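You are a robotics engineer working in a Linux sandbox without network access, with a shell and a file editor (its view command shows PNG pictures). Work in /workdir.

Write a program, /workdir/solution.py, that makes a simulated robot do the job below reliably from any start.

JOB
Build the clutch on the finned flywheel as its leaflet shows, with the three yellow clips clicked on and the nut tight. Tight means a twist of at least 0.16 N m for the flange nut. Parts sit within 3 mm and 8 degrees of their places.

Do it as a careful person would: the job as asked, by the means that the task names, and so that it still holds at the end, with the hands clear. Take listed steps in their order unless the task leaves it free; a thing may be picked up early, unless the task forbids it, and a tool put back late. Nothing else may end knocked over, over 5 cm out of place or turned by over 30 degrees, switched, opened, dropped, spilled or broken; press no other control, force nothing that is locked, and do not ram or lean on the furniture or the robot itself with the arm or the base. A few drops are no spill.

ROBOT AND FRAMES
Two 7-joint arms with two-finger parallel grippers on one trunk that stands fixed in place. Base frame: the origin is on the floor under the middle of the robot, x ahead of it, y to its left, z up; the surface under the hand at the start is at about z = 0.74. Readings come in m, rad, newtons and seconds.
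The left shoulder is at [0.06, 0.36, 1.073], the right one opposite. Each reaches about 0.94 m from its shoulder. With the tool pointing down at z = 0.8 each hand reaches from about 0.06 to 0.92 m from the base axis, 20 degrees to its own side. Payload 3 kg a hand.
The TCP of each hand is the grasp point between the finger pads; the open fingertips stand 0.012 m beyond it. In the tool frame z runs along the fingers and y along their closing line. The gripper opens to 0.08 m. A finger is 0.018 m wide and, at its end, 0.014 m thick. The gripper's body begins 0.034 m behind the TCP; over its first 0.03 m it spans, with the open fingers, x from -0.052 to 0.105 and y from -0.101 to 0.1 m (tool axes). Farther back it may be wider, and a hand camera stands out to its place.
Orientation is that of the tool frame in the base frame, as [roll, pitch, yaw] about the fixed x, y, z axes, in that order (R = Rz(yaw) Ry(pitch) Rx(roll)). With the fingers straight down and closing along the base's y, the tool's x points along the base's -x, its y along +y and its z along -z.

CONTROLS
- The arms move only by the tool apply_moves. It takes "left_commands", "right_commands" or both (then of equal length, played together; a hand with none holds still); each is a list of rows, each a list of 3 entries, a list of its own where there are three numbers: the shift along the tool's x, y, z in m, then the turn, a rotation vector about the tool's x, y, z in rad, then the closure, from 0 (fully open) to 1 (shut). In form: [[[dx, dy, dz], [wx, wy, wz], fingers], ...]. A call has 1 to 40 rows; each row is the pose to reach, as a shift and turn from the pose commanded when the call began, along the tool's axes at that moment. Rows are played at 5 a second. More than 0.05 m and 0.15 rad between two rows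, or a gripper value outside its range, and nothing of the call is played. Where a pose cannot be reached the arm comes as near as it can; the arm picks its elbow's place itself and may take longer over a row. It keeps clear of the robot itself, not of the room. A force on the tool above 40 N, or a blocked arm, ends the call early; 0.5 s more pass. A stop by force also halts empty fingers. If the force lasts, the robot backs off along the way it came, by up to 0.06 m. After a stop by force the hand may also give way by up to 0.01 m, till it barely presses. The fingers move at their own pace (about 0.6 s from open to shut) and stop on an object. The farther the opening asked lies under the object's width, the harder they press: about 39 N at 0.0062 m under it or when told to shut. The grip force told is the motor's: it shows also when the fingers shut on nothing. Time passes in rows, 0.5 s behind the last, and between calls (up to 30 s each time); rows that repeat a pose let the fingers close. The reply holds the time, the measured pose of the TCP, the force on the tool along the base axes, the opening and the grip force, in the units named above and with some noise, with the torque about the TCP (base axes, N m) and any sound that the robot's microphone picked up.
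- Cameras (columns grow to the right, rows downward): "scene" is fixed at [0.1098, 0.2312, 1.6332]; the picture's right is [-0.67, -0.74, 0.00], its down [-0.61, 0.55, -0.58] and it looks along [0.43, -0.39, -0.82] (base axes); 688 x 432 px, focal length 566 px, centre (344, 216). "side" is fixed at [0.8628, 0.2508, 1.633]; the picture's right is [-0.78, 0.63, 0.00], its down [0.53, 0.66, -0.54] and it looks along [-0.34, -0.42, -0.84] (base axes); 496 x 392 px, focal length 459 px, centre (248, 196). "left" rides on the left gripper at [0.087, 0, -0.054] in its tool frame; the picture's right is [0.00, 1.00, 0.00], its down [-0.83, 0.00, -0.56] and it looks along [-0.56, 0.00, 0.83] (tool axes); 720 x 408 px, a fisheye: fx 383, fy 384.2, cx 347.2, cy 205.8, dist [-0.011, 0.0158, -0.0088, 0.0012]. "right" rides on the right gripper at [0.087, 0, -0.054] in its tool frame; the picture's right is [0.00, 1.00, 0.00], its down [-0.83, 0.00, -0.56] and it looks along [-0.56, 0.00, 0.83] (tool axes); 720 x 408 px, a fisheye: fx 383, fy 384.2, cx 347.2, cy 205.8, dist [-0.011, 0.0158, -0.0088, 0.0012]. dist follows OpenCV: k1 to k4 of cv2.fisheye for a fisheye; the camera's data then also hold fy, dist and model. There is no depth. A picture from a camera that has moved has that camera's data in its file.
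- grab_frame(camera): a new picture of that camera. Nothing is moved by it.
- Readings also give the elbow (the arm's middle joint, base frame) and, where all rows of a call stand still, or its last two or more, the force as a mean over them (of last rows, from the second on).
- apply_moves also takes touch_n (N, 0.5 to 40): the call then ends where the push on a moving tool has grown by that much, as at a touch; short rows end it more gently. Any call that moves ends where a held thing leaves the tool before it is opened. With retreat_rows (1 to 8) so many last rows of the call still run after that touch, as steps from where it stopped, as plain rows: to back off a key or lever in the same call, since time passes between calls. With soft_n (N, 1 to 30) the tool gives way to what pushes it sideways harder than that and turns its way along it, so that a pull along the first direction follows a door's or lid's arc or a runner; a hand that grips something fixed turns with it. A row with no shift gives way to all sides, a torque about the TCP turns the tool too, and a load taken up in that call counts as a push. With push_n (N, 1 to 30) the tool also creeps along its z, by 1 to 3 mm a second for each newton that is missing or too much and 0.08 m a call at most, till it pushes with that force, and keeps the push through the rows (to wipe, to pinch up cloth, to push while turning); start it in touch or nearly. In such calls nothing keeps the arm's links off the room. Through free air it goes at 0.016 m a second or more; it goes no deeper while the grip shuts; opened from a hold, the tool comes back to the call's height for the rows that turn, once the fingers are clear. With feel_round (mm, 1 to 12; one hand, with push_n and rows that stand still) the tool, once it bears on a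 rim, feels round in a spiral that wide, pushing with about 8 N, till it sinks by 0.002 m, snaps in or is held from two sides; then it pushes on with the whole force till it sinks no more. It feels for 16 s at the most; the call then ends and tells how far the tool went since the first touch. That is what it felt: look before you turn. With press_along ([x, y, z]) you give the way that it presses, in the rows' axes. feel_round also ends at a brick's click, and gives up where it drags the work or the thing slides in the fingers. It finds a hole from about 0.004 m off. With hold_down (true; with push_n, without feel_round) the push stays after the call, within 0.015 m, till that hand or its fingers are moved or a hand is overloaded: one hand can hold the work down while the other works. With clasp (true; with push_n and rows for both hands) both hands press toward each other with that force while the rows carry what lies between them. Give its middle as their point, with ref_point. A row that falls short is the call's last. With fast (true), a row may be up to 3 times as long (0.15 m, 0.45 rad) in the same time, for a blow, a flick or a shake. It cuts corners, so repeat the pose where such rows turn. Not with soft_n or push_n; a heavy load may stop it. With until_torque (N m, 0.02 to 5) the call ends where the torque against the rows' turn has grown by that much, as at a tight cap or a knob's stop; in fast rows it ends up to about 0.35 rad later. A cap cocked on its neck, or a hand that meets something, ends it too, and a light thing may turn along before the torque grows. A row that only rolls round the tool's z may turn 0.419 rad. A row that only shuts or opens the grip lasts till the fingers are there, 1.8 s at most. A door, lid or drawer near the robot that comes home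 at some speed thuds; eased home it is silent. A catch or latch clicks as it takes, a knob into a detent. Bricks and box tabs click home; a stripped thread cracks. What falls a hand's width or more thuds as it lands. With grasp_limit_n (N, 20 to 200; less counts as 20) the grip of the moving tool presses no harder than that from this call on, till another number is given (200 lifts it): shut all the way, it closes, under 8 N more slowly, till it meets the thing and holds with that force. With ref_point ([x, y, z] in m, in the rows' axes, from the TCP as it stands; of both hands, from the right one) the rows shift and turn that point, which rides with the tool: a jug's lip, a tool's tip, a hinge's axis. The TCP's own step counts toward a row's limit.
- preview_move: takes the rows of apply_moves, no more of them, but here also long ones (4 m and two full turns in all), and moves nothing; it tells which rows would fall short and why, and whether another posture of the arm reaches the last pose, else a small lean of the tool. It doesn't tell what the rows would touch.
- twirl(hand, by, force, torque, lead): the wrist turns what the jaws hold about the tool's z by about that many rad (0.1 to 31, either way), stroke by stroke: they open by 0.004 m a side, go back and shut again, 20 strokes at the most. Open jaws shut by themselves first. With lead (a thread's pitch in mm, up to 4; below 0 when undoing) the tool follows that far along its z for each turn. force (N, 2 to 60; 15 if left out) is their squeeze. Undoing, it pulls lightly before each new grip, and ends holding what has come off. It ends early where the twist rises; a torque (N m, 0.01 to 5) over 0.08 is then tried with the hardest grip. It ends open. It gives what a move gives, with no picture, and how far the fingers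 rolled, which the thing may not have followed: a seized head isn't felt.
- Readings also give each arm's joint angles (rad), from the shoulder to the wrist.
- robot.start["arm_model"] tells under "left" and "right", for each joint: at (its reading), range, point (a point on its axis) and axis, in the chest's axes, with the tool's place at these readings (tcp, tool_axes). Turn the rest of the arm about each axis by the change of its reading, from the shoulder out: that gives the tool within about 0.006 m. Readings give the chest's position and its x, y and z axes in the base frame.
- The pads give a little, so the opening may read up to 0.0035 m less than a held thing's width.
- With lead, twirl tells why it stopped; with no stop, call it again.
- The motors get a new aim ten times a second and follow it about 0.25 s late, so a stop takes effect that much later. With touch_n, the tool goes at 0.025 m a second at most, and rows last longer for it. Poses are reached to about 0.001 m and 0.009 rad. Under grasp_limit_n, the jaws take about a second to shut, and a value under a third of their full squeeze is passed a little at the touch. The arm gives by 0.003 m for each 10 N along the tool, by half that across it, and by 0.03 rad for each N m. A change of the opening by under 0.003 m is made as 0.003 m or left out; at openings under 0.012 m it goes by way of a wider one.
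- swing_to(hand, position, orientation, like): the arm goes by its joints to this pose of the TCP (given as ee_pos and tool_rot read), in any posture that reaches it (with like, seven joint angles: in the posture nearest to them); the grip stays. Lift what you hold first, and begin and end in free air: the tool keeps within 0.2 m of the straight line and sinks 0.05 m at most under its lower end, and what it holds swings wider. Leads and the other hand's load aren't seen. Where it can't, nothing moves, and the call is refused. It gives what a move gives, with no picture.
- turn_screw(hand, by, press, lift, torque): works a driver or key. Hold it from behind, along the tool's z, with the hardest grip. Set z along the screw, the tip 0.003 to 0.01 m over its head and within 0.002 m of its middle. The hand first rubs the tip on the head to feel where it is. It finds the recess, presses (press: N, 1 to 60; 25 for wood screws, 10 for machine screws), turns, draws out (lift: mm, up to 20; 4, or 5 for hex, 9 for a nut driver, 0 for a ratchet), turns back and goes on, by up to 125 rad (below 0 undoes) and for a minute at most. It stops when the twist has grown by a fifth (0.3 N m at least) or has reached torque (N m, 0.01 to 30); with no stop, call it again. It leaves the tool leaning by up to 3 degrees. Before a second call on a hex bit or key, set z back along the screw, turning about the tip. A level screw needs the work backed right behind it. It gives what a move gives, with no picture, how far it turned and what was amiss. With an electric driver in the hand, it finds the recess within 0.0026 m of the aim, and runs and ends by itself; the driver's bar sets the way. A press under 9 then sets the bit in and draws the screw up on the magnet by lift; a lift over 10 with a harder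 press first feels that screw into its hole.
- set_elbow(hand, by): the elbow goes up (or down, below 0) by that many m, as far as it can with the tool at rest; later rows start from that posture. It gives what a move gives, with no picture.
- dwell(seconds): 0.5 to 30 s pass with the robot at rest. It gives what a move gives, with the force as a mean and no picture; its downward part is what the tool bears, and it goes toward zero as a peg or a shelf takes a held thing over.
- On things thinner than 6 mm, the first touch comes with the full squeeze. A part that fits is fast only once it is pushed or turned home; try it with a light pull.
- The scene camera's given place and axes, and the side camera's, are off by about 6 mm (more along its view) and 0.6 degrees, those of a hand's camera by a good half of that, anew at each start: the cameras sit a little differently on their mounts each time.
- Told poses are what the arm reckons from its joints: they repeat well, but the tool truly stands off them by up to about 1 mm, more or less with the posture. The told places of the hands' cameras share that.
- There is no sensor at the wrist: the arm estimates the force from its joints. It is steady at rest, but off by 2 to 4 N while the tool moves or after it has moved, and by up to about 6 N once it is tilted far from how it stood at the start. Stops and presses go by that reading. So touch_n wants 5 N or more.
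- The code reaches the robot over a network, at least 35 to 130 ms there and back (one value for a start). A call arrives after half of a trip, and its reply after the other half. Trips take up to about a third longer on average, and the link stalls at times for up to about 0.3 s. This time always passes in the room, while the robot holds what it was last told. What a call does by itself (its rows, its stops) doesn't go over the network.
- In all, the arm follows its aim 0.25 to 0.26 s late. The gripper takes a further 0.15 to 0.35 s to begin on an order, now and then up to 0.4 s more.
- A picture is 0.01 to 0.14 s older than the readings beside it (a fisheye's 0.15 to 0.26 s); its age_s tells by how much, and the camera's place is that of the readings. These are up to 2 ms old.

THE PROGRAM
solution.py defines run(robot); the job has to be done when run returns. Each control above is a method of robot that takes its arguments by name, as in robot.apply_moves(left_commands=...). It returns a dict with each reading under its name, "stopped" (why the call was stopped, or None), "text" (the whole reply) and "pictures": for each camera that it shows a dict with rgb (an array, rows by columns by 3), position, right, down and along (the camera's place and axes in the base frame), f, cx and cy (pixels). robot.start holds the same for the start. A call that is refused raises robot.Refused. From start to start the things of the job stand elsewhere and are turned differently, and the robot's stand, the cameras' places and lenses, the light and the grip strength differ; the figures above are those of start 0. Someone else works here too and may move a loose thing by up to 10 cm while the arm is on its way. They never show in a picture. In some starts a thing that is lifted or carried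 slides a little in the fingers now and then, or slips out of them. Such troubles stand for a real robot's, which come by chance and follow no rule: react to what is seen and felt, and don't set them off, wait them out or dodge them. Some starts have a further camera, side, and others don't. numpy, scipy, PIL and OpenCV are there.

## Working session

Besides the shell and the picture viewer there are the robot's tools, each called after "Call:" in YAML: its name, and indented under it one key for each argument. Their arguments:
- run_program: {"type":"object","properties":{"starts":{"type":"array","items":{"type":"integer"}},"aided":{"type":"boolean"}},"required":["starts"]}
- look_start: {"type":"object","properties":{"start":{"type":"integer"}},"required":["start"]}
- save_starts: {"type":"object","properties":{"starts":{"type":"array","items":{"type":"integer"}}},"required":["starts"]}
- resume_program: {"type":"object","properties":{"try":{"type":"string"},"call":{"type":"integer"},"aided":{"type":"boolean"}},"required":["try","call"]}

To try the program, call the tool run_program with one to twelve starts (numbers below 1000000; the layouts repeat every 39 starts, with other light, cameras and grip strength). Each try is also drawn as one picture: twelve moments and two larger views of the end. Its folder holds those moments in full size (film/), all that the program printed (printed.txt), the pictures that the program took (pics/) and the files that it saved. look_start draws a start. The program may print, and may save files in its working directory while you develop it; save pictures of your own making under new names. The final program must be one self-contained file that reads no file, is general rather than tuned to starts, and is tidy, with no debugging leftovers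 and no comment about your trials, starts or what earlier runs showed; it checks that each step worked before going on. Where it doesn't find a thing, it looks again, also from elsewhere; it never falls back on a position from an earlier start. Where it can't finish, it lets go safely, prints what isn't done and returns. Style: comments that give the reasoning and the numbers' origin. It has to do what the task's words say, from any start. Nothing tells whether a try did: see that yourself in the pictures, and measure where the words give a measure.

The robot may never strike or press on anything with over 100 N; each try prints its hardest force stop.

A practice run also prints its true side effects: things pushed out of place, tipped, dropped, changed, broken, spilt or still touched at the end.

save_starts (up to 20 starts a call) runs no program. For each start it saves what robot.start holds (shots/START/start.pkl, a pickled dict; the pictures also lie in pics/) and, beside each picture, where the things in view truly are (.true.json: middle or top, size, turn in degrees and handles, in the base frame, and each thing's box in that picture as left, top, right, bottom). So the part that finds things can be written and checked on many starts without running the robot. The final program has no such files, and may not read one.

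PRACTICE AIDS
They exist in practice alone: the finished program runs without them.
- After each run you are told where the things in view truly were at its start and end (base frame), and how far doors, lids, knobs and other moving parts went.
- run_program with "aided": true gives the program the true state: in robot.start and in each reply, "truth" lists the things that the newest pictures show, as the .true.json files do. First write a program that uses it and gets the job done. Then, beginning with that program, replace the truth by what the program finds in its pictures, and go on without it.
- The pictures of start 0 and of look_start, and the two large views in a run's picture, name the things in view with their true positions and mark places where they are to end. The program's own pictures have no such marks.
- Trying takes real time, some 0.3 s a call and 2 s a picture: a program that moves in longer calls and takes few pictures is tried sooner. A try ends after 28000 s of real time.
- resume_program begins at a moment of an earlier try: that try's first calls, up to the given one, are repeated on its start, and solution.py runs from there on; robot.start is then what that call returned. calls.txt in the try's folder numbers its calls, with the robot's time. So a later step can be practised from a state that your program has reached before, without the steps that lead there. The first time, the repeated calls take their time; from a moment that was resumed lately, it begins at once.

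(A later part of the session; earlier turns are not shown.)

```bash
cd /workdir; wc -l src/*; cat src/70_job.py
```

```text
   107 src/10_base.py
   222 src/20_shapes.py
   317 src/30_vision.py
   240 src/40_hand.py
   279 src/50_bench.py
   307 src/60_plan.py
   846 src/70_job.py
  2318 total


# ---------------------------------------------------------------------------
# Handling
# ---------------------------------------------------------------------------

class Load:
    """A part in the fingers. held is its pose in the tool frame as last seen, as_taken the same when it was gripped."""

    def __init__(self, part, grip, held):
        self.part, self.grip, self.held, self.width = part, grip, held, grip.hand.opening
        self.as_taken = held
        self.yaw = None         # the tool's yaw over its seat, once that is chosen

    def hang(self, lean):
        """How far the part, the fingertips, or (with 3 mm to spare) the gripper's body reach below the TCP."""
        gripper = np.array([(-9, 0, 12), (9, 0, 12), (-55, 0, -32)]) * MM
        points = np.vstack([Part(self.part.shape, self.held).rims(), gripper])
        return -(points @ tool_axes(0.0, lean)[2]).min()

    def tcp_for(self, place, yaw, lean=0.0, point=(0, 0, 0)):
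        """Where the TCP has to be for this point of the part to be at that place."""
        return place - tool_axes(yaw, lean) @ self.held(point)


class Handler:
    """Looks for parts, takes them, carries them and puts them down."""

    def __init__(self, robot):
        self.hands = [Hand(robot, side) for side in ("left", "right")]
        self.bench = Bench()
        self.attempt = None         # the grip that is being tried, as in Bench.mishaps
        self.last_held = self.hands[0].pos      # where a hand last had a part: a fallen one is sought there first

    def free_height(self, hand):
        """The TCP's height at which the fingers and their load pass 16 mm over the stud, or a nut on its tip."""
        top = STUD_TOP + NUT_TOP * self.bench.count_seated(DRUM)
        return self.bench.level + (top + 16) * MM + (hand.load.hang(hand.lean) if hand.load else TIP)

    def go(self, hand, pos, yaw=None, lean=None, **options):
        """A straight move that has to arrive."""
        # After a push the hand stands off the pose that it was sent to, which a second move takes out.
        if hand.move(pos, yaw, lean, **options) and np.linalg.norm(hand.pos - pos) > 3 * MM:
            hand.move(pos, **options)
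        self.check(hand, pos)

    def check(self, hand, pos):
        """Poses are reached to about 1 mm, and 20 N would push the hand 6 mm off."""
        self.check_load(hand)
        if hand.stopped or np.linalg.norm(hand.pos - pos) > 6 * MM:
            raise Trouble(f"the {hand.side} hand did not get where it was sent")

    def check_load(self, hand):
        """Jaws that have closed by more than their pads can give have lost their load."""
        if hand.load:
            self.last_held = hand.pos
        if hand.load and hand.opening < hand.load.width - 3.5 * MM:
            name, hand.load = hand.load.part.shape.name, None
            raise Trouble(f"the {name} has left the fingers")

    def rise(self, hand, height=None):
        height = height or self.free_height(hand)
        if hand.pos[2] < height - 3 * MM:
            self.go(hand, back_to(height, hand.pos, hand.yaw, hand.lean))

    def route(self, hand, end):
        """Stances that lead to this one, and whether they leave enough room.

        Where turning on the way would be tight, the hand turns upright on the spot: at either end
        of the way, or at a hub in front of its shoulder, well off the wall.
        """
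        hub = np.append(hand.shoulder[:2] + (0.45, -0.2 * hand.out), max(hand.pos[2], end[0][2]))
        routes = [[end]] + [[(at, np.clip(yaw, *hand.yaw_range(at)), 0.0) for yaw in (hand.yaw, end[1])] + [end]
                            for at in (hand.pos, end[0], hub)]

        def room(tool):
            """To the sides, and to what lies on the table, which the free height clears by some 20 mm."""
            return min(hand.room(self.bench.fixtures, tool, hand.opening), tool.pos[2] - self.free_height(hand) + 0.02)

        def least_room(route):
            postures = [hand.joints] + [hand.posture(*stance) for stance in route]
            return (min(room(hand.chain(joints)[0]) for leg in zip(postures, postures[1:])
                        for joints in np.linspace(*leg, 2 + int(abs(leg[1] - leg[0]).max() / 0.1)))
                    - max(hand.stretch(*stance) > REACH for stance in route))

        # No route has more room than its ends.
        enough = min(0.015, room(hand.pose) - 2 * MM, room(tool_pose(*end)) - 2 * MM)
        route = next((route for route in routes if least_room(route) >= enough), None)
        return route or max(routes, key=least_room), bool(route)

    def travel(self, hand, pos, yaw, lean=0.0):
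        """Go up, across and, if pos is lower than the free height, stop above it."""
        end = (back_to(max(self.free_height(hand), pos[2]), pos, yaw, lean), yaw, lean)
        self.rise(hand)
        # A swing that untwists the arm sags by up to 40 mm, so it may have to begin higher.
        for height in self.free_height(hand) + np.array([0, 0.04, 0.08]):
            if hand.pos[2] < height - 0.01:
                self.go(hand, np.append(hand.pos[:2], height))
            route, roomy = self.route(hand, end)
            if roomy:
                break
        for stance in route:
            if np.linalg.norm(stance[0] - hand.pos) > 2 * MM or hand.turn_to(*stance[1:]) > 0.03:
                hand.swing(*stance)
                self.check(hand, stance[0])

    def carry(self, hand, pos, yaw, lean=0.0):
        """Take the load to above pos on the low way. False, with no move made, if there is none."""
        way = low_way(self.bench, hand, pos, yaw, lean)
        if way:
            if way[0][0][2] > hand.pos[2] + 2 * MM:
                self.go(hand, way[0][0], pace=0.012)
            hand.follow(way[1:])
            self.check(hand, way[-1][0])
        return bool(way)

    def park(self, hand):
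        pos = PARKED * (1, hand.out, 1)
        if np.linalg.norm(hand.pos - pos) > 0.02:
            self.travel(hand, pos, 0.0)

    def use(self, hand):
        """Only one hand is over the table at a time."""
        for other in self.hands:
            if other is not hand:
                self.park(other)

    def survey(self, again=False):
        """Picture the whole table from 0.25 m up, in three rows, and find everything anew.

        The rows cover what the hands can reach, with each place in several pictures. To look again,
        rows are added in between and farther out, as far as the last survey showed room for them.
        """
        bench, views = self.bench, []
        for hand, rows, extra in zip(self.hands, ((0.17,), (-0.35, -0.09)), ((0.04, 0.3), (-0.44, -0.22))):
            self.use(hand)
            hand.set_jaws(WIDE)
            mine, xs = [], [0.37, 0.51, 0.64, 0.77]
            for y in sorted(rows + extra * again):
                for x in xs:
                    pos = np.array([x + 0.05 * (y in extra), y, bench.level + 0.25])
                    if y in rows or (hand.stretch(pos, 0.0) < REACH
                                     and hand.room(bench.fixtures, tool_pose(pos, 0.0), WIDE) > 0.015):
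                        self.travel(hand, pos, 0.0)
                        mine.append(hand.look())
                xs.reverse()
            if hand.wood is None:       # most of what these pictures show is the table
                find_pads(hand, mine[0])
                hand.wood = np.median(np.vstack([view.chroma[view.clear > 0] for view in mine]), axis=0) @ (1, 1j)
            views += mine
        bench.take_in(views)

    def look_at_shims(self):
        """Picture the shims closely from two sides, which tells how each lies. The rack is found by them."""
        bench = self.bench
        shims = sorted((part for part in bench.loose if part.shape is SHIM), key=lambda part: part.middle[1])
        while shims:
            centre = np.append(shims[len(shims) // 2].middle[:2], bench.level)
            # The right hand has just ended the survey, so it is preferred.
            hand = min(self.hands, key=lambda h: apart(h.shoulder, centre) - 0.1 * (h.side == "right"))
            self.use(hand)
            yaw, views = bearing(centre - hand.shoulder), []
            for aside in (0.035, -0.035):
                self.travel(hand, centre + 0.13 * UP + aside * heading(yaw + np.pi / 2), yaw)
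                views.append(hand.look())
            bench.rack = bench.rack or find_rack(views, centre)
            # These pictures take in a whole rack from its middle.
            for shim in [shim for shim in shims if apart(shim.middle, centre) < 0.075]:
                shims.remove(shim)
                shim.pose = bench.find_rest(views, shim)

    def locate(self, view, part, least=0.5):
        """Measure an upright part that should be within 15 mm of where it was seen last. False if it is not there."""
        shape, starts = part.shape, [part.pose]
        for _, pose in search(view, shape, part.middle, 0.015, max(0.4 * MM, shape.radius / 70), 2):
            if shape.period:
                starts.append(Pose.flat(pose.pos, part.yaw + wrap(pose.yaw - part.yaw, shape.period)))
            else:
                starts.append(Pose(pose.pos, part.pose.axes))
        if part is self.bench.flywheel:
            starts += [turn_to_match([view], shape, start) for start in starts]
        pose = likeliest([view], shape, [fit([view], shape, start, on_table(shape)) for start in starts])
        if not believed(view, shape, pose, least):
            return False
        part.pose = stand_clip([view], pose.pos) if shape is CLIP else pose
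        return True

    def locate_by_drum(self, view):
        """The drum hides much of the flywheel, and is then the better mark. Returns it, or None if it is not seen."""
        flywheel, seat = self.bench.flywheel, dict(self.bench.seated).get(DRUM, SEATS[DRUM][0])
        drum = Part(DRUM, flywheel.pose @ seat)
        if self.bench.count_seated(BUSH) and self.locate(view, drum):
            turn = (drum.yaw - seat.yaw) if self.bench.count_seated(DRUM) else flywheel.yaw
            flywheel.pose = Pose.flat(np.append(drum.middle[:2], flywheel.middle[2]), turn)
            return drum

    def locate_flywheel(self, view):
        """Measure it anew, wherever within 15 mm it stands and however it is turned."""
        self.locate_by_drum(view)
        if not self.locate(view, self.bench.flywheel):
            raise Trouble("the flywheel is not where it was")

    def study(self, place, shapes, but=None):
        """Picture a place from three sides. Returns a part of one of these shapes that lies there, or None."""
        bench, place = self.bench, np.append(place[:2], self.bench.level)
        hand = max(self.hands, key=lambda h: len(viewpoints(bench, h, place)) - apart(h.shoulder, place))
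        stances = viewpoints(bench, hand, place)
        if not stances:
            return None
        self.use(hand)
        hand.set_jaws(WIDE)
        views, others = [], [other for other in bench.parts() if other not in (but, bench.rack)]
        for stance in stances:
            self.travel(hand, *stance)
            views.append(hand.look())
            for other in others:
                other.hide_in(views[-1])
        spots = odd_spots(views, place, 0.07, MM, others)[:2]
        spots += [place] * all(apart(place, spot) > 4 * MM for spot in spots)
        part, merit = max((find_any_way(views, shape, spot) for shape in shapes for spot in spots),
                          key=lambda found: found[1])
        # The right shape scores 0.6 or more, a wrong one under 0.4.
        return part if merit > 0.5 and bench.on_top(part.middle) else None

    def find_again(self, part):
        """A part that is not seen upright where it was may have fallen over there."""
        found = self.study(part.middle, [part.shape], part)
        if not found:
            self.bench.ghosts.append((part.shape, part.middle))
            raise Trouble(f"the {part.shape.name} is not where it was")
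        part.pose, axis = found.pose, found.pose.axes[:, 2]
        # The ends of a lying clip look alike. If it was put down lying, it still points the same way.
        if part.shape is CLIP and abs(axis[2]) < 0.5 and axis @ part.axis < 0:
            part.pose = part.pose @ CLIP_FLIPPED

    def find_fallen(self):
        """Study up to six places where something unknown lies, for as long as a part is missing."""
        bench, studied = self.bench, []
        for spot in sorted(bench.spots, key=lambda spot: apart(spot, self.last_held)):
            shapes = list(filter(bench.missing, KIT))
            if shapes and len(studied) < 6 and all(apart(spot, other) > 0.025 for other in studied):
                studied.append(spot)
                if part := self.study(spot, shapes):
                    bench.add(part)

    def examine(self, part, grip):
        """Hover over a part as for this grip, and measure it and its neighbours."""
        hand = grip.hand
        if part.fallen and not self.bench.racked(part):
            return          # it has just been studied
        self.use(hand)
        self.attempt = (hand, *grip.stance(part)[:2])
        self.travel(hand, *grip.stance(part))
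        view = hand.look()
        for other in self.bench.loose:
            if other is not part and apart(other.middle, part.middle) < 0.09:
                pose = fit([view], other.shape, other.pose, on_table(other.shape), (10, 6, 3, 2))
                if match([view], other.shape, pose) > 0.7:
                    other.pose = pose
        if part is self.bench.flywheel:
            self.locate_flywheel(view)
        # An upright part shows 80 % of its edges or more, a shoe on its back still 60 %.
        elif not self.locate(view, part, 0.7):
            self.find_again(part)

    def take(self, part, grip):
        """Grip a part, see how it sits in the fingers, and lift it by 15 mm."""
        hand, shape, hold = grip.hand, part.shape, grip.hold
        self.use(hand)
        hand.set_jaws(grip.opening)
        pos, yaw, lean = grip.stance(part)
        self.attempt = (hand, pos, yaw)
        if apart(back_to(hand.pos[2], pos, yaw, lean), hand.pos) > 0.01 or hand.turn_to(yaw, lean) > 0.1:
            self.travel(hand, pos, yaw, lean)
        # The last picture is taken with the fingertips still 12 mm or more above the part.
        low = max(part.rims()[:, 2].max() + 0.012 + TIP, pos[2] + 0.03)
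        self.go(hand, back_to(low, pos, yaw, lean), yaw, lean)
        view = hand.look()
        part.pose = fit([view], shape, part.pose, on_table(shape))
        if match([view], shape, part.pose) < 0.4:
            raise Trouble(f"the {shape.name} is not where it was")
        pos, yaw, lean = grip.stance(part)
        self.go(hand, back_to(low - 0.008, pos, yaw, lean), yaw, lean)
< truncated lines 293-565 >
...l.yaw - 1.7, TURN / 3))
                    + 100 * max(0.04 - np.linalg.norm((obstacles - landing)[:, :2], axis=1).min(), 0)
                    + sum(2 + 2 * np.cos(toward - earlier) for earlier in self.tipped))

        plans = [(cost, grip, grip.stance(flywheel)[1] + side)
                 for cost, grip in grips(bench, flywheel, [hand]) for side in (np.pi / 2, -np.pi / 2)]
        rated = [(rate(*plan), *plan[1:]) for plan in plans]
        cost, grip, toward = min(rated, key=lambda plan: plan[0], default=[np.inf] * 3)
        if cost == np.inf:
            return self.fetch(flywheel, self.staging(), self.suits_flywheel)
        self.take(flywheel, grip)
        self.tipped.append(toward)
        poses = path(grip, toward)
        self.go(hand, poses[0].pos + 2 * MM * UP, pace=0.005)
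        hand.pass_through(poses + poses[-1:] * 4 + poses[::-1])
        self.check(hand, poses[0].pos)
        self.release(hand, grip.opening)

    def measure_flywheel(self, view):
        """It stands loose, and each part that goes on may shift it by a millimetre or two."""
        flywheel, shape = self.bench.flywheel, self.bench.flywheel.shape
        start = Pose.flat(np.append(flywheel.middle[:2], self.bench.level), flywheel.yaw)
        flywheel.pose = fit([view], shape, start, spread(2, 0.2, 0, 0.03), (8, 5, 3, 2, 2))
        if match([view], shape, flywheel.pose) < 0.45:
            self.locate_flywheel(view)
            if self.worker.load and abs(wrap(flywheel.yaw - start.yaw)) > 0.15:
                raise Trouble("the flywheel has been turned")

    def aim(self, seat):
        """The TCP's place with the load on its seat, its place with the load 3 mm over the pin or stud, and the yaw."""
        load, target = self.worker.load, self.bench.flywheel.pose @ seat
        shape, yaw = load.part.shape, load.yaw
        if shape is SHOE:       # it turns a little as the jaws close, and has to meet two pins
            yaw += wrap(target.yaw - (Pose(axes=tool_axes(yaw)) @ load.held).yaw)
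        goal = load.tcp_for(target.pos, yaw)
        top = PIVOT_TOP if shape in (SHIM, SHOE, CLIP) else STUD_TOP
        return goal, np.append(goal[:2], self.bench.level + (top + 3) * MM + load.hang(0.0)), yaw

    def bring_over(self, seat):
        """Carry the load to beside the flywheel, see there whether it has slid, and go in to above its seat."""
        bench, hand = self.bench, self.worker
        shape, centre = hand.load.part.shape, bench.flywheel.middle
        middle = (bench.flywheel.pose @ seat)(shape.middle)
        outward = heading(bearing((middle if shape in (SHIM, SHOE, CLIP) else hand.pos) - centre))
        _, above, yaw = self.aim(seat)
        beside = self.carry(hand, above + (beside_flywheel(shape) - apart(middle, centre)) * outward + 2 * MM * UP, yaw)
        bench.pending = (shape, seat)       # should it slip out from here on, it may well land on its seat
        if beside:
            view = hand.look()
            self.measure_load(hand, view)
            if shape is not DRUM:       # which may hide it from here
                self.measure_flywheel(view)
            _, above, yaw = self.aim(seat)
            self.rise(hand, above[2] + 4 * MM)
            self.go(hand, np.append(above[:2], hand.pos[2]), yaw, pace=0.012)
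        else:
            self.travel(hand, above, yaw)

    def line_up(self, seat):
        """Bring the load exactly over the pin or stud that it goes onto. Returns the TCP's place once it is seated.

        Part and flywheel are measured in the same picture, so that what is left of the camera's error cancels.
        """
        hand = self.worker
        self.rise(hand, self.aim(seat)[1][2])
        for _ in range(4):
            view = hand.look()
            self.measure_load(hand, view)
            self.measure_flywheel(view)
            goal, above, yaw = self.aim(seat)
            # Only a picture from just above the pin counts. 0.012 rad is 0.35 mm at a shoe's guide pin.
            low = hand.pos[2] < above[2] + 6 * MM
            if low and apart(goal, hand.pos) < 0.4 * MM and abs(yaw - hand.yaw) < 0.012:
                break
            if not low or apart(goal, hand.pos) > 1.5 * MM or abs(yaw - hand.yaw) > 0.008:
                self.go(hand, np.append(goal[:2], max(hand.pos[2], above[2])), yaw)
            if not low:
                self.go(hand, above, pace=0.005, touch_n=8)
            hand.settle(above)
        return goal

    def lower(self, pos, pace=0.002, touch_n=6):
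        """Go down to pos till something is felt; returns by how much the hand stays above it."""
        self.worker.move(np.append(self.worker.pos[:2], pos[2]), pace=pace, touch_n=touch_n)
        self.check_load(self.worker)
        return self.worker.pos[2] - pos[2]

    def drop_shim(self, goal):
        # The fingertips stop 2 mm over the guide pins; the shim falls the rest of the way down its pivot.
        self.lower((self.bench.level + 33 * MM + TIP) * UP, touch_n=9)
        return self.worker.pos[2] - goal[2] < (PIVOT_TOP - DISC_TOP - 1.5) * MM

    def lower_shoe(self, goal):
        # 2.5 mm above its seat the gripper's body is still 3 mm clear of the stud.
        # The pivot's chamfer guides it the last half millimetre, which takes some 6 N.
        short = self.lower(goal + 2.5 * MM * UP, touch_n=13)
        if short > 1.5 * MM:
            self.worker.ease()
        # A fingertip that meets the next shoe stops it 5 mm short, but on both its pins; the guide pin's tip, 7 mm.
        return short < 5.8 * MM

    def click_clip(self, goal):
        hand = self.worker
        # It meets its pin 3.5 mm above the seat, and snaps on at 25 N or less.
        if self.lower(goal, 0.001, 5) > 5 * MM:
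            return False
        for force in (28, 32):
            if not hand.snapped:
                hand.press_slowly(force)
        return True

    def lower_bush(self, goal):
        hand = self.worker
        # The shaft's shoulder would stop it 30 mm above its seat. Once past that, it may be a push fit.
        if self.lower(goal, 0.003, 10) > 26 * MM:
            return False
        hand.press(20, 10)
        hand.ease()
        return True

    def lower_drum(self, goal):
        hand = self.worker
        # Its bore meets the bush 18 mm above the seat, and may be a push fit on it.
        if self.lower(goal, 0.003) > 21 * MM:
            return False
        hand.press(28, 16)
        hand.ease()
        return True

    def start_nut(self, goal):
        # The stud's tip enters it by 3 mm before the thread begins, 7.5 mm above the seat.
        if self.lower(goal, 0.001, 5) > 9.5 * MM:
            return False
        self.worker.roll(STROKE, LEAD * STROKE)
        return True

    def find_on_seat(self, shape, seat, yaw=None):
        """The pose, on the flywheel, of a part that is on its seat or up to 18 mm above it; else None.

        yaw is the turn of a nut or drum, if that is known.
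        """
        view, flywheel = self.worker.look(), self.bench.flywheel
        self.measure_flywheel(view)
        behind, poses = (assembly(self.bench.seated), flywheel.pose), []
        for height in np.arange(0, 19, 2) * MM:
            pose = flywheel.pose @ seat.nudged(np.r_[height * UP, 0, 0, 0])
            if shape in (DRUM, NUT):
                pose = turn_to_match([view], shape, pose) if yaw is None else Pose.flat(pose.pos, yaw)
            poses.append(fit([view], shape, pose, spread(0.3, 2, 0.02, 0.05 * bool(shape.period)), behind=behind))
        pose = likeliest([view], shape, poses, behind)
        if believed(view, shape, pose, 0.6, behind):
            return flywheel.pose.inverse() @ pose

    def make_sure(self, shape, seat):
        """See that the part is home, else bring it home; then note it there."""
        bench, hand = self.bench, self.worker
        self.use(hand)
        # A clip that has not clicked stands only 2 mm proud. Unless it was heard to snap, it is pushed once more.
        unsure = shape is CLIP and not hand.snapped
        for attempt in range(4):        # each further look is from another side
            yaw = hand.mid_yaw(bench.flywheel.middle) + STROKE / 2 if shape is NUT else hand.yaw
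            if attempt:
                yaw += 0.7 * np.sign(hand.mid_yaw(bench.flywheel.middle) - yaw)
            self.travel(hand, bench.flywheel.middle + 0.11 * UP + 0.015 * heading(yaw), yaw)
            found = self.find_on_seat(shape, seat)
            if not found and attempt:
                bench.note(pending=None)
                if shape is NUT:
                    self.clear_stud()
                return False
            if not found:
                continue
            if shape is NUT:
                found = self.screw_down(found, seat)
            # A shim that hangs on its pin is taken down by the shoe. The others get half of the 8 degrees allowed,
            # and 2 mm of the 3, as a height is measured to a millimetre.
            if shape in (SHIM, NUT) or found.pos[2] - seat.pos[2] < 2 * MM and found.tilt < 0.07 and not unsure:
                bench.note(seated=(shape, Pose.flat(np.append(found.pos[:2], seat.pos[2]), found.yaw)))
                self.moves = 0
                return True
            self.push_home(shape, found)
            unsure = False
        raise Trouble(f"the {shape.name} does not go home")

    def push_home(self, shape, found):
        """Push with the fingertips on a part that stands proud of its seat."""
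        bench, hand = self.bench, self.worker
        # Where the fingertips go, and how far apart: on the drum's web and the bush's shoulder, else shut on top.
        point, opening = {DRUM: ((0, 0, DRUM_WEB), 40), BUSH: ((0, 0, BUSH_FLANGE), 23), CLIP: ((0, 0, CLIP_TOP), 0),
                          SHOE: ((*27 * heading(0.7)[:2], SHOE_TOP), 0)}[shape]
        tips = (bench.flywheel.pose @ found)(np.array(point) * MM)
        yaw = bearing(bench.flywheel.middle - tips) if shape in (CLIP, SHOE) else hand.yaw + np.pi / 2
        hand.set_jaws(opening * MM)
        self.travel(hand, tips, hand.wound(yaw, tips))
        self.lower(tips + TIP * UP, 0.004)
        if shape is CLIP:
            hand.press_slowly(30)
        else:
            hand.press(28 if shape is DRUM else 15, 14)
            hand.ease()
        self.release(hand, 30 * MM + opening * MM)

    def clear_stud(self):
        """A nut that is not seen square on the stud may sit cocked on its tip. If the jaws meet it, take it off."""
        hand, nut = self.worker, Part(NUT, Pose(self.bench.flywheel.middle + (STUD_TOP - 5) * MM * UP))
        grip = Grip(hand, Hold((0, 0, 3), [], 44, 19), hand.mid_yaw(nut.middle) - STROKE / 2, 0.0)
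        pos, yaw, _ = grip.stance(nut)
        hand.set_jaws(grip.opening)
        self.travel(hand, pos, yaw)
        self.lower(pos, 0.004)
        hand.set_jaws(0.0)
        if hand.opening < 14 * MM:      # the bare stud
            return self.release(hand, grip.opening)
        hand.roll(-STROKE, -LEAD * STROKE)
        hand.load = Load(nut, grip, hand.pose.inverse() @ nut.pose)
        hand.load.width = min(hand.opening, 19 * MM)        # it may yet turn its flats to the jaws
        raise Trouble("the nut sat cocked on the stud")

    def screw_down(self, nut, seat):
        """Turn the nut stroke by stroke till it is tight. Poses are on the flywheel."""
        bench, hand = self.bench, self.worker
        hand.set_jaws(30 * MM)
        idle = []
        for _ in range(18):         # its 7.5 mm take 9 strokes
            top_yaw, there = hand.mid_yaw(bench.flywheel.middle) + STROKE / 2, bench.flywheel.pose @ nut
            yaw = top_yaw + wrap(there.yaw + np.pi / 2 - top_yaw, TURN / 6)
            self.go(hand, there.pos + (5 * MM + TIP) * UP, yaw, pace=0.005)
            self.grip_nut()
            idle.append(hand.torque[2])
            if nut.pos[2] - seat.pos[2] > 2.5 * MM:     # a stroke is 0.83 mm, so this one cannot bring it home
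                hand.roll(STROKE, LEAD * STROKE)
            elif self.pull_tight(np.median(idle)):
                self.release(hand, 30 * MM)
                return nut
            hand.set_jaws(30 * MM)
            # What is left of a push would sink the fingertips onto the drum's hub as they turn back.
            hand.roll(np.round((hand.yaw - top_yaw) / (TURN / 6)) * TURN / 6, -4 * MM)
            nut = self.find_on_seat(NUT, seat, hand.yaw + np.pi / 2)
            if not nut:
                raise Trouble("the nut is not to be seen on the stud")
        raise Trouble("the nut does not get tight")

    def grip_nut(self):
        """Shut the jaws on the flats. Off them, their width tells how far to turn, but not which way."""
        hand = self.worker
        for way in (1, -1, 1, -1):
            hand.set_jaws(0.0)
            width = hand.opening + 0.5 * MM         # what the pads give
            if 17 * MM < width < 19.7 * MM:
                return
            hand.set_jaws(30 * MM)
            hand.roll(way * (TURN / 12 - np.arccos(min(width / (22 * MM), 1))))     # the corners are 22 mm apart
        raise Trouble("the jaws do not meet the nut's flats")

    def pull_tight(self, idle):
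        """One more stroke; True if it took enough twist. idle is what the torque reads with no load.

        The flywheel stands loose and turns along at 0.1 N m. Pushed onto the table with 16 N it holds
        about 0.35 N m, and its slipping then keeps the thread from harm. The torque's reading is off by up to
        0.3 N m, so it counts only if the pictures show that the flywheel did slip in a last, slow turn.
        """
        hand = self.worker
        hand.roll(STROKE - 0.3, step=0.13, wait=6, push_n=16, until_torque=0.3)
        before = self.locate_by_drum(hand.look())
        if hand.opening < 15 * MM:
            raise Trouble("the nut has left the fingers")
        hand.roll(0.25, step=0.03, wait=6, push_n=16)
        twist = hand.torque[2] - idle
        hand.roll(-0.01)
        hand.ease()
        after = self.locate_by_drum(hand.look())
        # The drum's holes show its turn to 0.01 rad. The pads and the arm take up to half of the hand's turn.
        return bool(before and after and twist > TIGHT and wrap(before.yaw - after.yaw, DRUM.period) > 0.09)


def run(robot):
    """Build the clutch, or say what is not done; either way end with the hands empty and clear."""
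    job = Job(robot)
    try:
        job.build()
        print("The clutch is built.")
    except (Trouble, robot.Refused) as trouble:
        job.let_go()
        missing = [f"{len(seats) - job.bench.count_seated(shape)} x {shape.name}"
                   for shape, seats in SEATS.items() if job.bench.count_seated(shape) < len(seats)]
        print(f"Given up, as {trouble}. Not done: {', '.join(missing)}.")
    for hand in job.hands:
        try:
            job.park(hand)
        except (Trouble, robot.Refused) as trouble:
            print(f"While drawing back: {trouble}.")
```

```bash
cd /workdir; cat src/60_plan.py
```

```text
# ---------------------------------------------------------------------------
# Choosing grips and places
# ---------------------------------------------------------------------------

ALL_ROUND = np.arange(24) * TURN / 24
# Leaning gains reach, or room at a wall. With the fingertips 2 mm over the table, the gripper's
# body stays 5 mm clear of it at the one end of this range, and the camera at the other.
LEANS = (-0.8, -0.7, -0.6, -0.45, -0.3, -0.15, 0.0, 0.15, 0.3, 0.4)
HOVER = TABLE + 0.115   # a hand comes down along its axis from about this height, and goes back the same way

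# A shoe is held end to end, from its pivot boss to the far corner of its lining:
# only there do the fingers fit in between its neighbours on the flywheel.
SHOE_GRIP = (20.6, 17.05, 5.5)

# The places on the flywheel, in the leaflet's order. A clip that has clicked covers the top 5.8 mm of its pivot.
# The leaflet's view from above shows the drum's holes 30 degrees from the pivots. The nut bears on the bush.
SEATS = {
    SHIM: [Pose(np.append(p, DISC_TOP) * MM) for p in PIVOTS],
    SHOE: [Pose.flat((DISC_TOP + SHIM_THICK) * MM * UP, a) for a in THIRDS],
    CLIP: [Pose(np.append(p, 33.8) * MM) for p in PIVOTS],
    BUSH: [Pose(COLLAR_TOP * MM * UP)],
    DRUM: [Pose.flat(DRUM_SEAT * MM * UP, TURN / 12)],
    NUT: [Pose((COLLAR_TOP + BUSH_TOP) * MM * UP)],
}


class Hold:
    """A way to hold a part, in its own frame and in mm.

    point    where the middle between the fingertips goes
    turns    the tool's yaws that it allows
    opening  of the jaws on their way down
    width    of the part between them
    feel     the fingertips first touch what the part lies on
    final    the part can go onto the flywheel when held so
    cost     what counts against it, on the scale of effort
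    rights   the change of the tool's lean that would bring a fallen part upright
    """

    def __init__(self, point, turns, opening, width, feel=False, final=True, cost=0, rights=0.0):
        self.point, self.opening, self.width = np.array(point) * MM, opening * MM, width * MM
        self.turns, self.feel, self.final, self.cost, self.rights = turns, feel, final, cost, rights


def closing_along(way):
    """The two yaws of the tool at which the jaws close along this direction."""
    return bearing(way) + np.array([0.5, -0.5]) * np.pi


def fallen_holds(bench, part):
    """The jaws close along a level line across the part, so that a change of lean rolls it toward upright."""
    shape, axis = part.shape, part.pose.axes[:, 2]
    # Where each part is taken, and its width there.
    centre, width = {SHIM: ((0, 0, 0.8), 16.8), SHOE: (SHOE_GRIP, 51.5), CLIP: ((0, 0, 4.3), 13.7),
                     BUSH: ((0, 0, 10), 27.7), DRUM: ((0, 0, 33), 34), NUT: ((0, 0, 4), 26.9)}[shape]

    def point(centre):
        """The fingertips go 7 mm below it, so that it lies well between the pads, but stay off the table."""
        there = part.pose(np.array(centre) * MM)
        return (np.append(there[:2], max(there[2] - 7 * MM, bench.level + 1.5 * MM)) - part.pose.pos) / MM

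    if shape is SHOE:
        yaws = closing_along(part.pose.axes @ heading(SHOE_TURN + np.pi / 2))
    else:
        yaws = ALL_ROUND if part.pose.tilt > 2.9 else bearing(axis) + np.array([0, np.pi])
    # A part on its head is always rolled away from the camera. The last quarter of the way it falls by itself.
    ways = [Hold(point(centre), [yaw], width + 10, width, final=False,
                 rights=0.72 * (wrap(np.arctan2(axis @ heading(yaw), axis[2]) + 0.25) - 0.25)) for yaw in yaws]
    # Failing that, it is moved to where there is more room: held by its faces, or a shoe on its back across its curve.
    if abs(axis[2]) < 0.4:
        length = shape.height / MM
        ways.append(Hold(point(shape.middle / MM + length / 2 * UP), closing_along(axis),
                         length + 14, length, final=False, cost=60))
    elif shape is SHOE:
        ways.append(Hold(point(26.4 * heading(0.8)), closing_along(part.pose.axes @ heading(0.8)),
                         34, 21.8, final=False, cost=60))
    return ways


def rack_holds(bench, shim):
    """A shim that leans on a rib cannot go straight onto its pin; it is first laid flat on the table."""
    ends, off, flat = bench.rack.yaw + np.array([0, np.pi]), bench.off_rib(shim.middle), shim.pose.tilt < 0.1
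    if flat and abs(off) < 7:
        # Where it overhangs its rib on both sides, the fingertips can go below it and close along the rack.
        return ([Hold((0, 0, -2), ends + np.pi / 2, 24, 16.8)] * bool(abs(off) < 2)
                + [Hold((0, 0, 0), ends, 22, 16.8, feel=True, cost=2)])
    # Between the ribs the jaws close across the rack, 1.5 mm clear of the nearest rib.
    shift = np.sign(off) * max(15.5 - abs(off), 0) * heading(bench.rack.yaw)
    return [Hold(shift - 2 * (not flat) * UP, ends, 22, 16.8, feel=flat, final=flat)]


def holds(bench, part):
    """The heights keep the gripper's body, 46 mm above the fingertips, off the stud once a part is seated."""
    if part is bench.flywheel:
        # It is held by its shaft, or by the stud once the bush covers that.
        if bench.count_seated(BUSH):
            return [Hold((0, 0, 63), ALL_ROUND, 24, 8)]
        return [Hold((0, 0, 44), ALL_ROUND, 26, 11.8)]
    if bench.racked(part):
        return rack_holds(bench, part)
    if part.fallen:
        return fallen_holds(bench, part)
    return {
        SHIM: [Hold((0, 0, 0), ALL_ROUND, 24, 16.8, feel=True)],
        # Just to fetch it, a shoe may also be held across its curve, best in the middle.
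        SHOE: [Hold(SHOE_GRIP, SHOE_TURN + np.array([0, np.pi]), 60, 51.5)]
        + [Hold(26.4 * heading(a) + 4 * UP, closing_along(heading(a)), 34, 21.8, final=False, cost=3 * abs(a - 0.8))
           for a in (0.4, 0.6, 0.8, 1.0, 1.2)],
        CLIP: [Hold((0, 0, 2.5), ALL_ROUND, 24, 13.7)],
        BUSH: [Hold((0, 0, 18), ALL_ROUND, 36, 21.5)],
        # The drum would swivel between the pads when pushed; fingertips on its web keep it level.
        DRUM: [Hold((0, 0, DRUM_WEB), ALL_ROUND, 44, 34, feel=True)],
        NUT: [Hold((0, 0, 5), np.pi / 2 + np.arange(6) * TURN / 6, 34, 19),
              Hold((0, 0, 5), ALL_ROUND, 34, 20.5, final=False, cost=1.5)],      # off its flats
    }[part.shape]


def effort(hand, obstacles, pos, yaw, lean, opening):
    """How ill a pose suits the hand; without end if it is out of reach or leaves under 3 mm of room.

    Hardly any room counts 3, as do the steepest leans and the longest reach. The wrist's turn only breaks ties.
    """
    stretch = hand.stretch(pos, yaw, lean)
    if stretch > REACH + 0.017 * bool(lean):        # a leaning hand only fetches, for which it needs no fine feel
        return np.inf
    if lean and hand.stretch(back_to(HOVER, pos, yaw, lean), yaw, lean) > REACH:
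        return np.inf
    room = hand.room(obstacles, tool_pose(pos, yaw, lean), opening)
    if room < 3 * MM:
        return np.inf
    return (3 * (1 - room / 0.03) ** 2 + 4 * abs(lean) + 15 * max(lean - 0.3, 0)
            + 3 * (max(stretch - 0.67, 0) / 0.04) ** 2 + 0.1 * abs(yaw - bearing(pos - hand.shoulder)))


class Grip:
    """A hold as one hand takes it.

    aside is how far from the middle of the pads the part is taken. With a sweep of 1 or -1 the jaws go
    down wide open, with one finger beside the part; as they close, that finger pushes it to their middle.
    """

    def __init__(self, hand, hold, turn, lean, aside=0.0, sweep=0):
        self.hand, self.hold, self.turn, self.lean, self.aside, self.sweep = hand, hold, turn, lean, aside, sweep
        self.opening = WIDE if sweep else hold.opening
        self.last_lean = np.clip(lean + hold.rights, LEANS[0], LEANS[-1])      # the lean at which it is put down

    def stance(self, part):
        """Position, yaw and lean of the tool."""
        tips = Pose.flat(part.pose.pos, part.yaw)(self.hold.point)
        yaw = self.hand.wound(part.yaw + self.turn, tips)
        # A leaning finger takes the part 4 mm from its low corner, which stays at the hold's height.
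        # A part that is to be rolled is taken nearer the middle, as the other corner will be the low one.
        inset = (8 if self.hold.rights else 4) * MM
        pad = ((9 * MM - inset) * np.sign(self.lean) + self.aside, self.sweep * (WIDE - self.hold.opening) / 2, TIP)
        return tips + inset * abs(np.sin(self.lean)) * UP - tool_axes(yaw, self.lean) @ pad, yaw, self.lean


def grips(bench, part, hands, leans=(0.0,), sweeps=(0,), without=None):
    """All grips that are possible where the part lies, as (effort, grip), best first. The first hand is preferred."""
    racked = bench.racked(part)
    obstacles = bench.obstacles(part, without, bench.rack if racked else None)
    # A part that is narrower than a finger and touches something else can only be taken by the pads' edge.
    asides = (0, 5.5 * MM, -5.5 * MM) if part.shape in (SHIM, CLIP) and not racked else (0,)

    def rate(grip):
        pos, yaw, lean = grip.stance(part)
        # A grip like one that has failed is tried again only if the others are much worse.
        failed = sum(hand is grip.hand and apart(pos, p) < 0.02 and abs(yaw - y) < 0.6 for hand, p, y in bench.mishaps)
        cost = grip.hold.cost + 2 * failed + 2.5 * bool(grip.aside) + 0.3 * hands.index(grip.hand)
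        if grip.hold.rights:        # above all it should roll the part as far as is wanted
            cost += 25 * abs(lean + grip.hold.rights - grip.last_lean) + 5 * abs(grip.last_lean)
        return cost + effort(grip.hand, obstacles, pos, yaw, lean, grip.opening), grip

    tries = [Grip(hand, hold, turn, lean, aside, sweep) for hand in hands for hold in holds(bench, part)
             for turn in hold.turns for lean in leans for aside in (asides[:1] if lean else asides) for sweep in sweeps]
    return sorted((pair for pair in map(rate, tries) if pair[0] < np.inf), key=lambda pair: pair[0])


def fetching_grip(bench, part, hands, without=None):
    """The best grip, upright or leaning, with which to move a part; None if there is none."""
    # Sweeping keeps the gripper's broad body some 25 mm farther off a wall. It is the last resort.
    may_sweep = part.shape in (SHOE, CLIP, BUSH, NUT) and not part.fallen
    for sweeps in [(0,)] + [(1, -1)] * may_sweep:
        for _, grip in grips(bench, part, hands, LEANS, sweeps, without):
            if grip.hand.can_descend(HOVER, *grip.stance(part)):
                return grip


def viewpoints(bench, hand, place):
    """Up to three stances from which the hand's camera sees a place, each from another side.

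    Each lean has its own distance, which keeps the place near the middle of the picture.
    """
    tries = [(place + 0.11 * UP - back * heading(yaw), hand.wound(yaw, place), lean)
             for yaw in ALL_ROUND for back, lean in ((0, 0.0), (-0.03, -0.3), (0.07, 0.3))]
    rated = [(effort(hand, bench.fixtures, *stance, WIDE), stance) for stance in tries]
    stances = []
    for cost, stance in sorted(rated, key=lambda pair: pair[0]):
        another_side = all(abs(wrap(stance[1] - other[1])) > 1.2 for other in stances)
        if cost < np.inf and another_side and hand.can_descend(HOVER, *stance):
            stances.append(stance)
    return sorted(stances[:3], key=lambda stance: stance[1])


def in_the_way(bench, part, hands):
    """The neighbour that keeps the hands from a part, if there is one."""
    if not fetching_grip(bench, part, hands):
        for other in sorted([bench.flywheel] + bench.loose, key=lambda p: apart(p.middle, part.middle))[1:4]:
            if fetching_grip(bench, part, hands, other):
                return other


def seat_yaw(bench, shape, seat, grip):
    """The best yaw of the tool over a seat, as (effort, yaw)."""
    hand, target = grip.hand, bench.flywheel.pose @ seat
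    ahead = bearing(target.pos - hand.shoulder)
    if shape is SHOE:
        # With the camera outside the ring of pins, the shaft hides nothing.
        tries = [(0.3 * (grip.turn == SHOE_TURN), target.yaw + grip.turn)]
    elif shape in (SHIM, CLIP):
        inward = bearing(bench.flywheel.middle - target.pos)
        tries = [(abs(off), inward + off) for off in (0, 0.3, -0.3, 0.6, -0.6)]
    elif shape is DRUM:
        tries = [(0, ahead + wrap(target.yaw + grip.turn - ahead, DRUM.period))]
    elif shape is NUT:
        tries = [(0, hand.mid_yaw(target.pos) + STROKE / 2)]        # wound back for its first stroke
    else:
        tries = [(0, ahead)]
    tries = [(cost, hand.wound(yaw, target.pos)) for cost, yaw in tries]
    return min((cost if hand.stretch(target.pos + 0.045 * UP, yaw) < np.inf else np.inf, yaw) for cost, yaw in tries)


def free_seats(bench, shape):
    taken = [seat(shape.middle) for other, seat in bench.seated if other is shape]
    return [seat for seat in SEATS[shape] if all(apart(seat(shape.middle), place) > 0.01 for place in taken)]


def straight_on(bench, part, hand):
    """The best (grip, seat) with which this hand takes the part right onto the flywheel, or None."""
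    free = free_seats(bench, part.shape)
    plans = [(cost + seat_yaw(bench, part.shape, seat, grip)[0], grip, seat)
             for cost, grip in grips(bench, part, [hand]) if grip.hold.final for seat in free]
    best = min(plans, key=lambda plan: plan[0], default=[np.inf])
    return best[1:] if best[0] < np.inf else None


def low_way(bench, hand, pos, yaw, lean):
    """Stances that take the hand's load to above pos, 10 mm over what is in the way; None if there is no room.

    The way leads round the flywheel. A part that slips then falls a short way, and beside the work.
    """
    load, shape = hand.load, hand.load.part.shape
    track = np.linspace(hand.pos, pos, 400) * (1, 1, 0)
    if load.part is not bench.flywheel:
        off = track - bench.flywheel.middle * (1, 1, 0)
        radii = np.linalg.norm(off, axis=1)
        track += off * np.maximum(min(radii[0], radii[-1], beside_flywheel(shape)) / radii - 1, 0)[:, None]
    lengths = np.append(0, np.cumsum(np.linalg.norm(np.diff(track, axis=0), axis=1)))
    shares = hand.shares(lengths[-1], yaw, lean, 0.02)
    points = np.array([np.interp(shares * lengths[-1], lengths, column) for column in track.T]).T
    stances = list(zip(points, hand.yaw + shares * (yaw - hand.yaw), hand.lean + shares * (lean - hand.lean)))
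    obstacles = bench.obstacles(load.part)
    # The hand keeps 8 mm of room, or what it has at the ends of the way. Above 0.2 m a swing does as well.
    enough = min([8 * MM] + [hand.room(bench.fixtures, tool, hand.opening) - MM
                             for tool in (hand.pose, tool_pose(pos, yaw, lean))])
    for point, *attitude in stances:
        axes = tool_axes(*attitude)
        centre = point + axes @ load.held(shape.middle)
        below = np.linalg.norm((obstacles - centre)[:, :2], axis=1) < shape.radius + 0.015
        point[2] = obstacles[below, 2].max(initial=bench.level) + 0.01 + load.hang(attitude[1])
        while hand.room(obstacles, Pose(point, axes), hand.opening) < enough and point[2] < bench.level + 0.2:
            point[2] += 5 * MM
        if point[2] >= bench.level + 0.2 or hand.stretch(point, *attitude) > REACH + 5 * MM or enough < 2 * MM:
            return None
    # Each row also clears what its neighbours have to. There is no dip on the way, and no climb of over 15 mm a row.
    heights = ndimage.maximum_filter1d(points[:, 2], 3)
    heights = np.minimum(np.maximum.accumulate(heights), np.maximum.accumulate(heights[::-1])[::-1])
    heights[[0, -1]] = np.maximum(heights[[0, -1]], (hand.pos[2], pos[2]))
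    rows = np.arange(len(heights))
    points[:, 2] = (heights - 0.015 * abs(rows - rows[:, None])).max(axis=1)
    return stances if hand.can_follow(hand.joints, [tool_pose(*stance) for stance in stances]) else None


def beside_flywheel(shape):
    """The distance from the flywheel's middle at which a part would fall 10 mm clear of it."""
    return DISC.radius + shape.radius + 0.01


def can_work(bench, hand, place):
    """Whether the hand can stand upright over any pin, turned any way, with the flywheel at this place."""
    pos = place + 0.042 * UP        # the TCP is lowest when it seats a shoe
    return (hand.stretch(pos, hand.mid_yaw(pos)) < REACH - 0.035
            and all(hand.room(bench.fixtures, tool_pose(pos - RING * MM * heading(yaw), yaw), WIDE) > 8 * MM
                    for yaw in ALL_ROUND[::2]))


def free_places(bench, part, near):
    """Places on the bare table for this part, those with room all round and near the given point first."""
    others = bench.obstacles(part)
    room = spatial.KDTree(others[:, :2]).query(bench.bare[:, :2])[0] - part.shape.radius
    # Room for the open fingers, or for the camera beside a fallen part that may have to be rolled once more.
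    # The flywheel is held from above.
    ample = 0.025 if part is bench.flywheel else 0.13 if part.fallen else 0.045
    cost = np.linalg.norm((bench.bare - near)[:, :2], axis=1) + 8 * np.maximum(ample - room, 0)
    return [np.append(bench.bare[i, :2], bench.level) for i in np.argsort(cost) if room[i] > 0.012]
```

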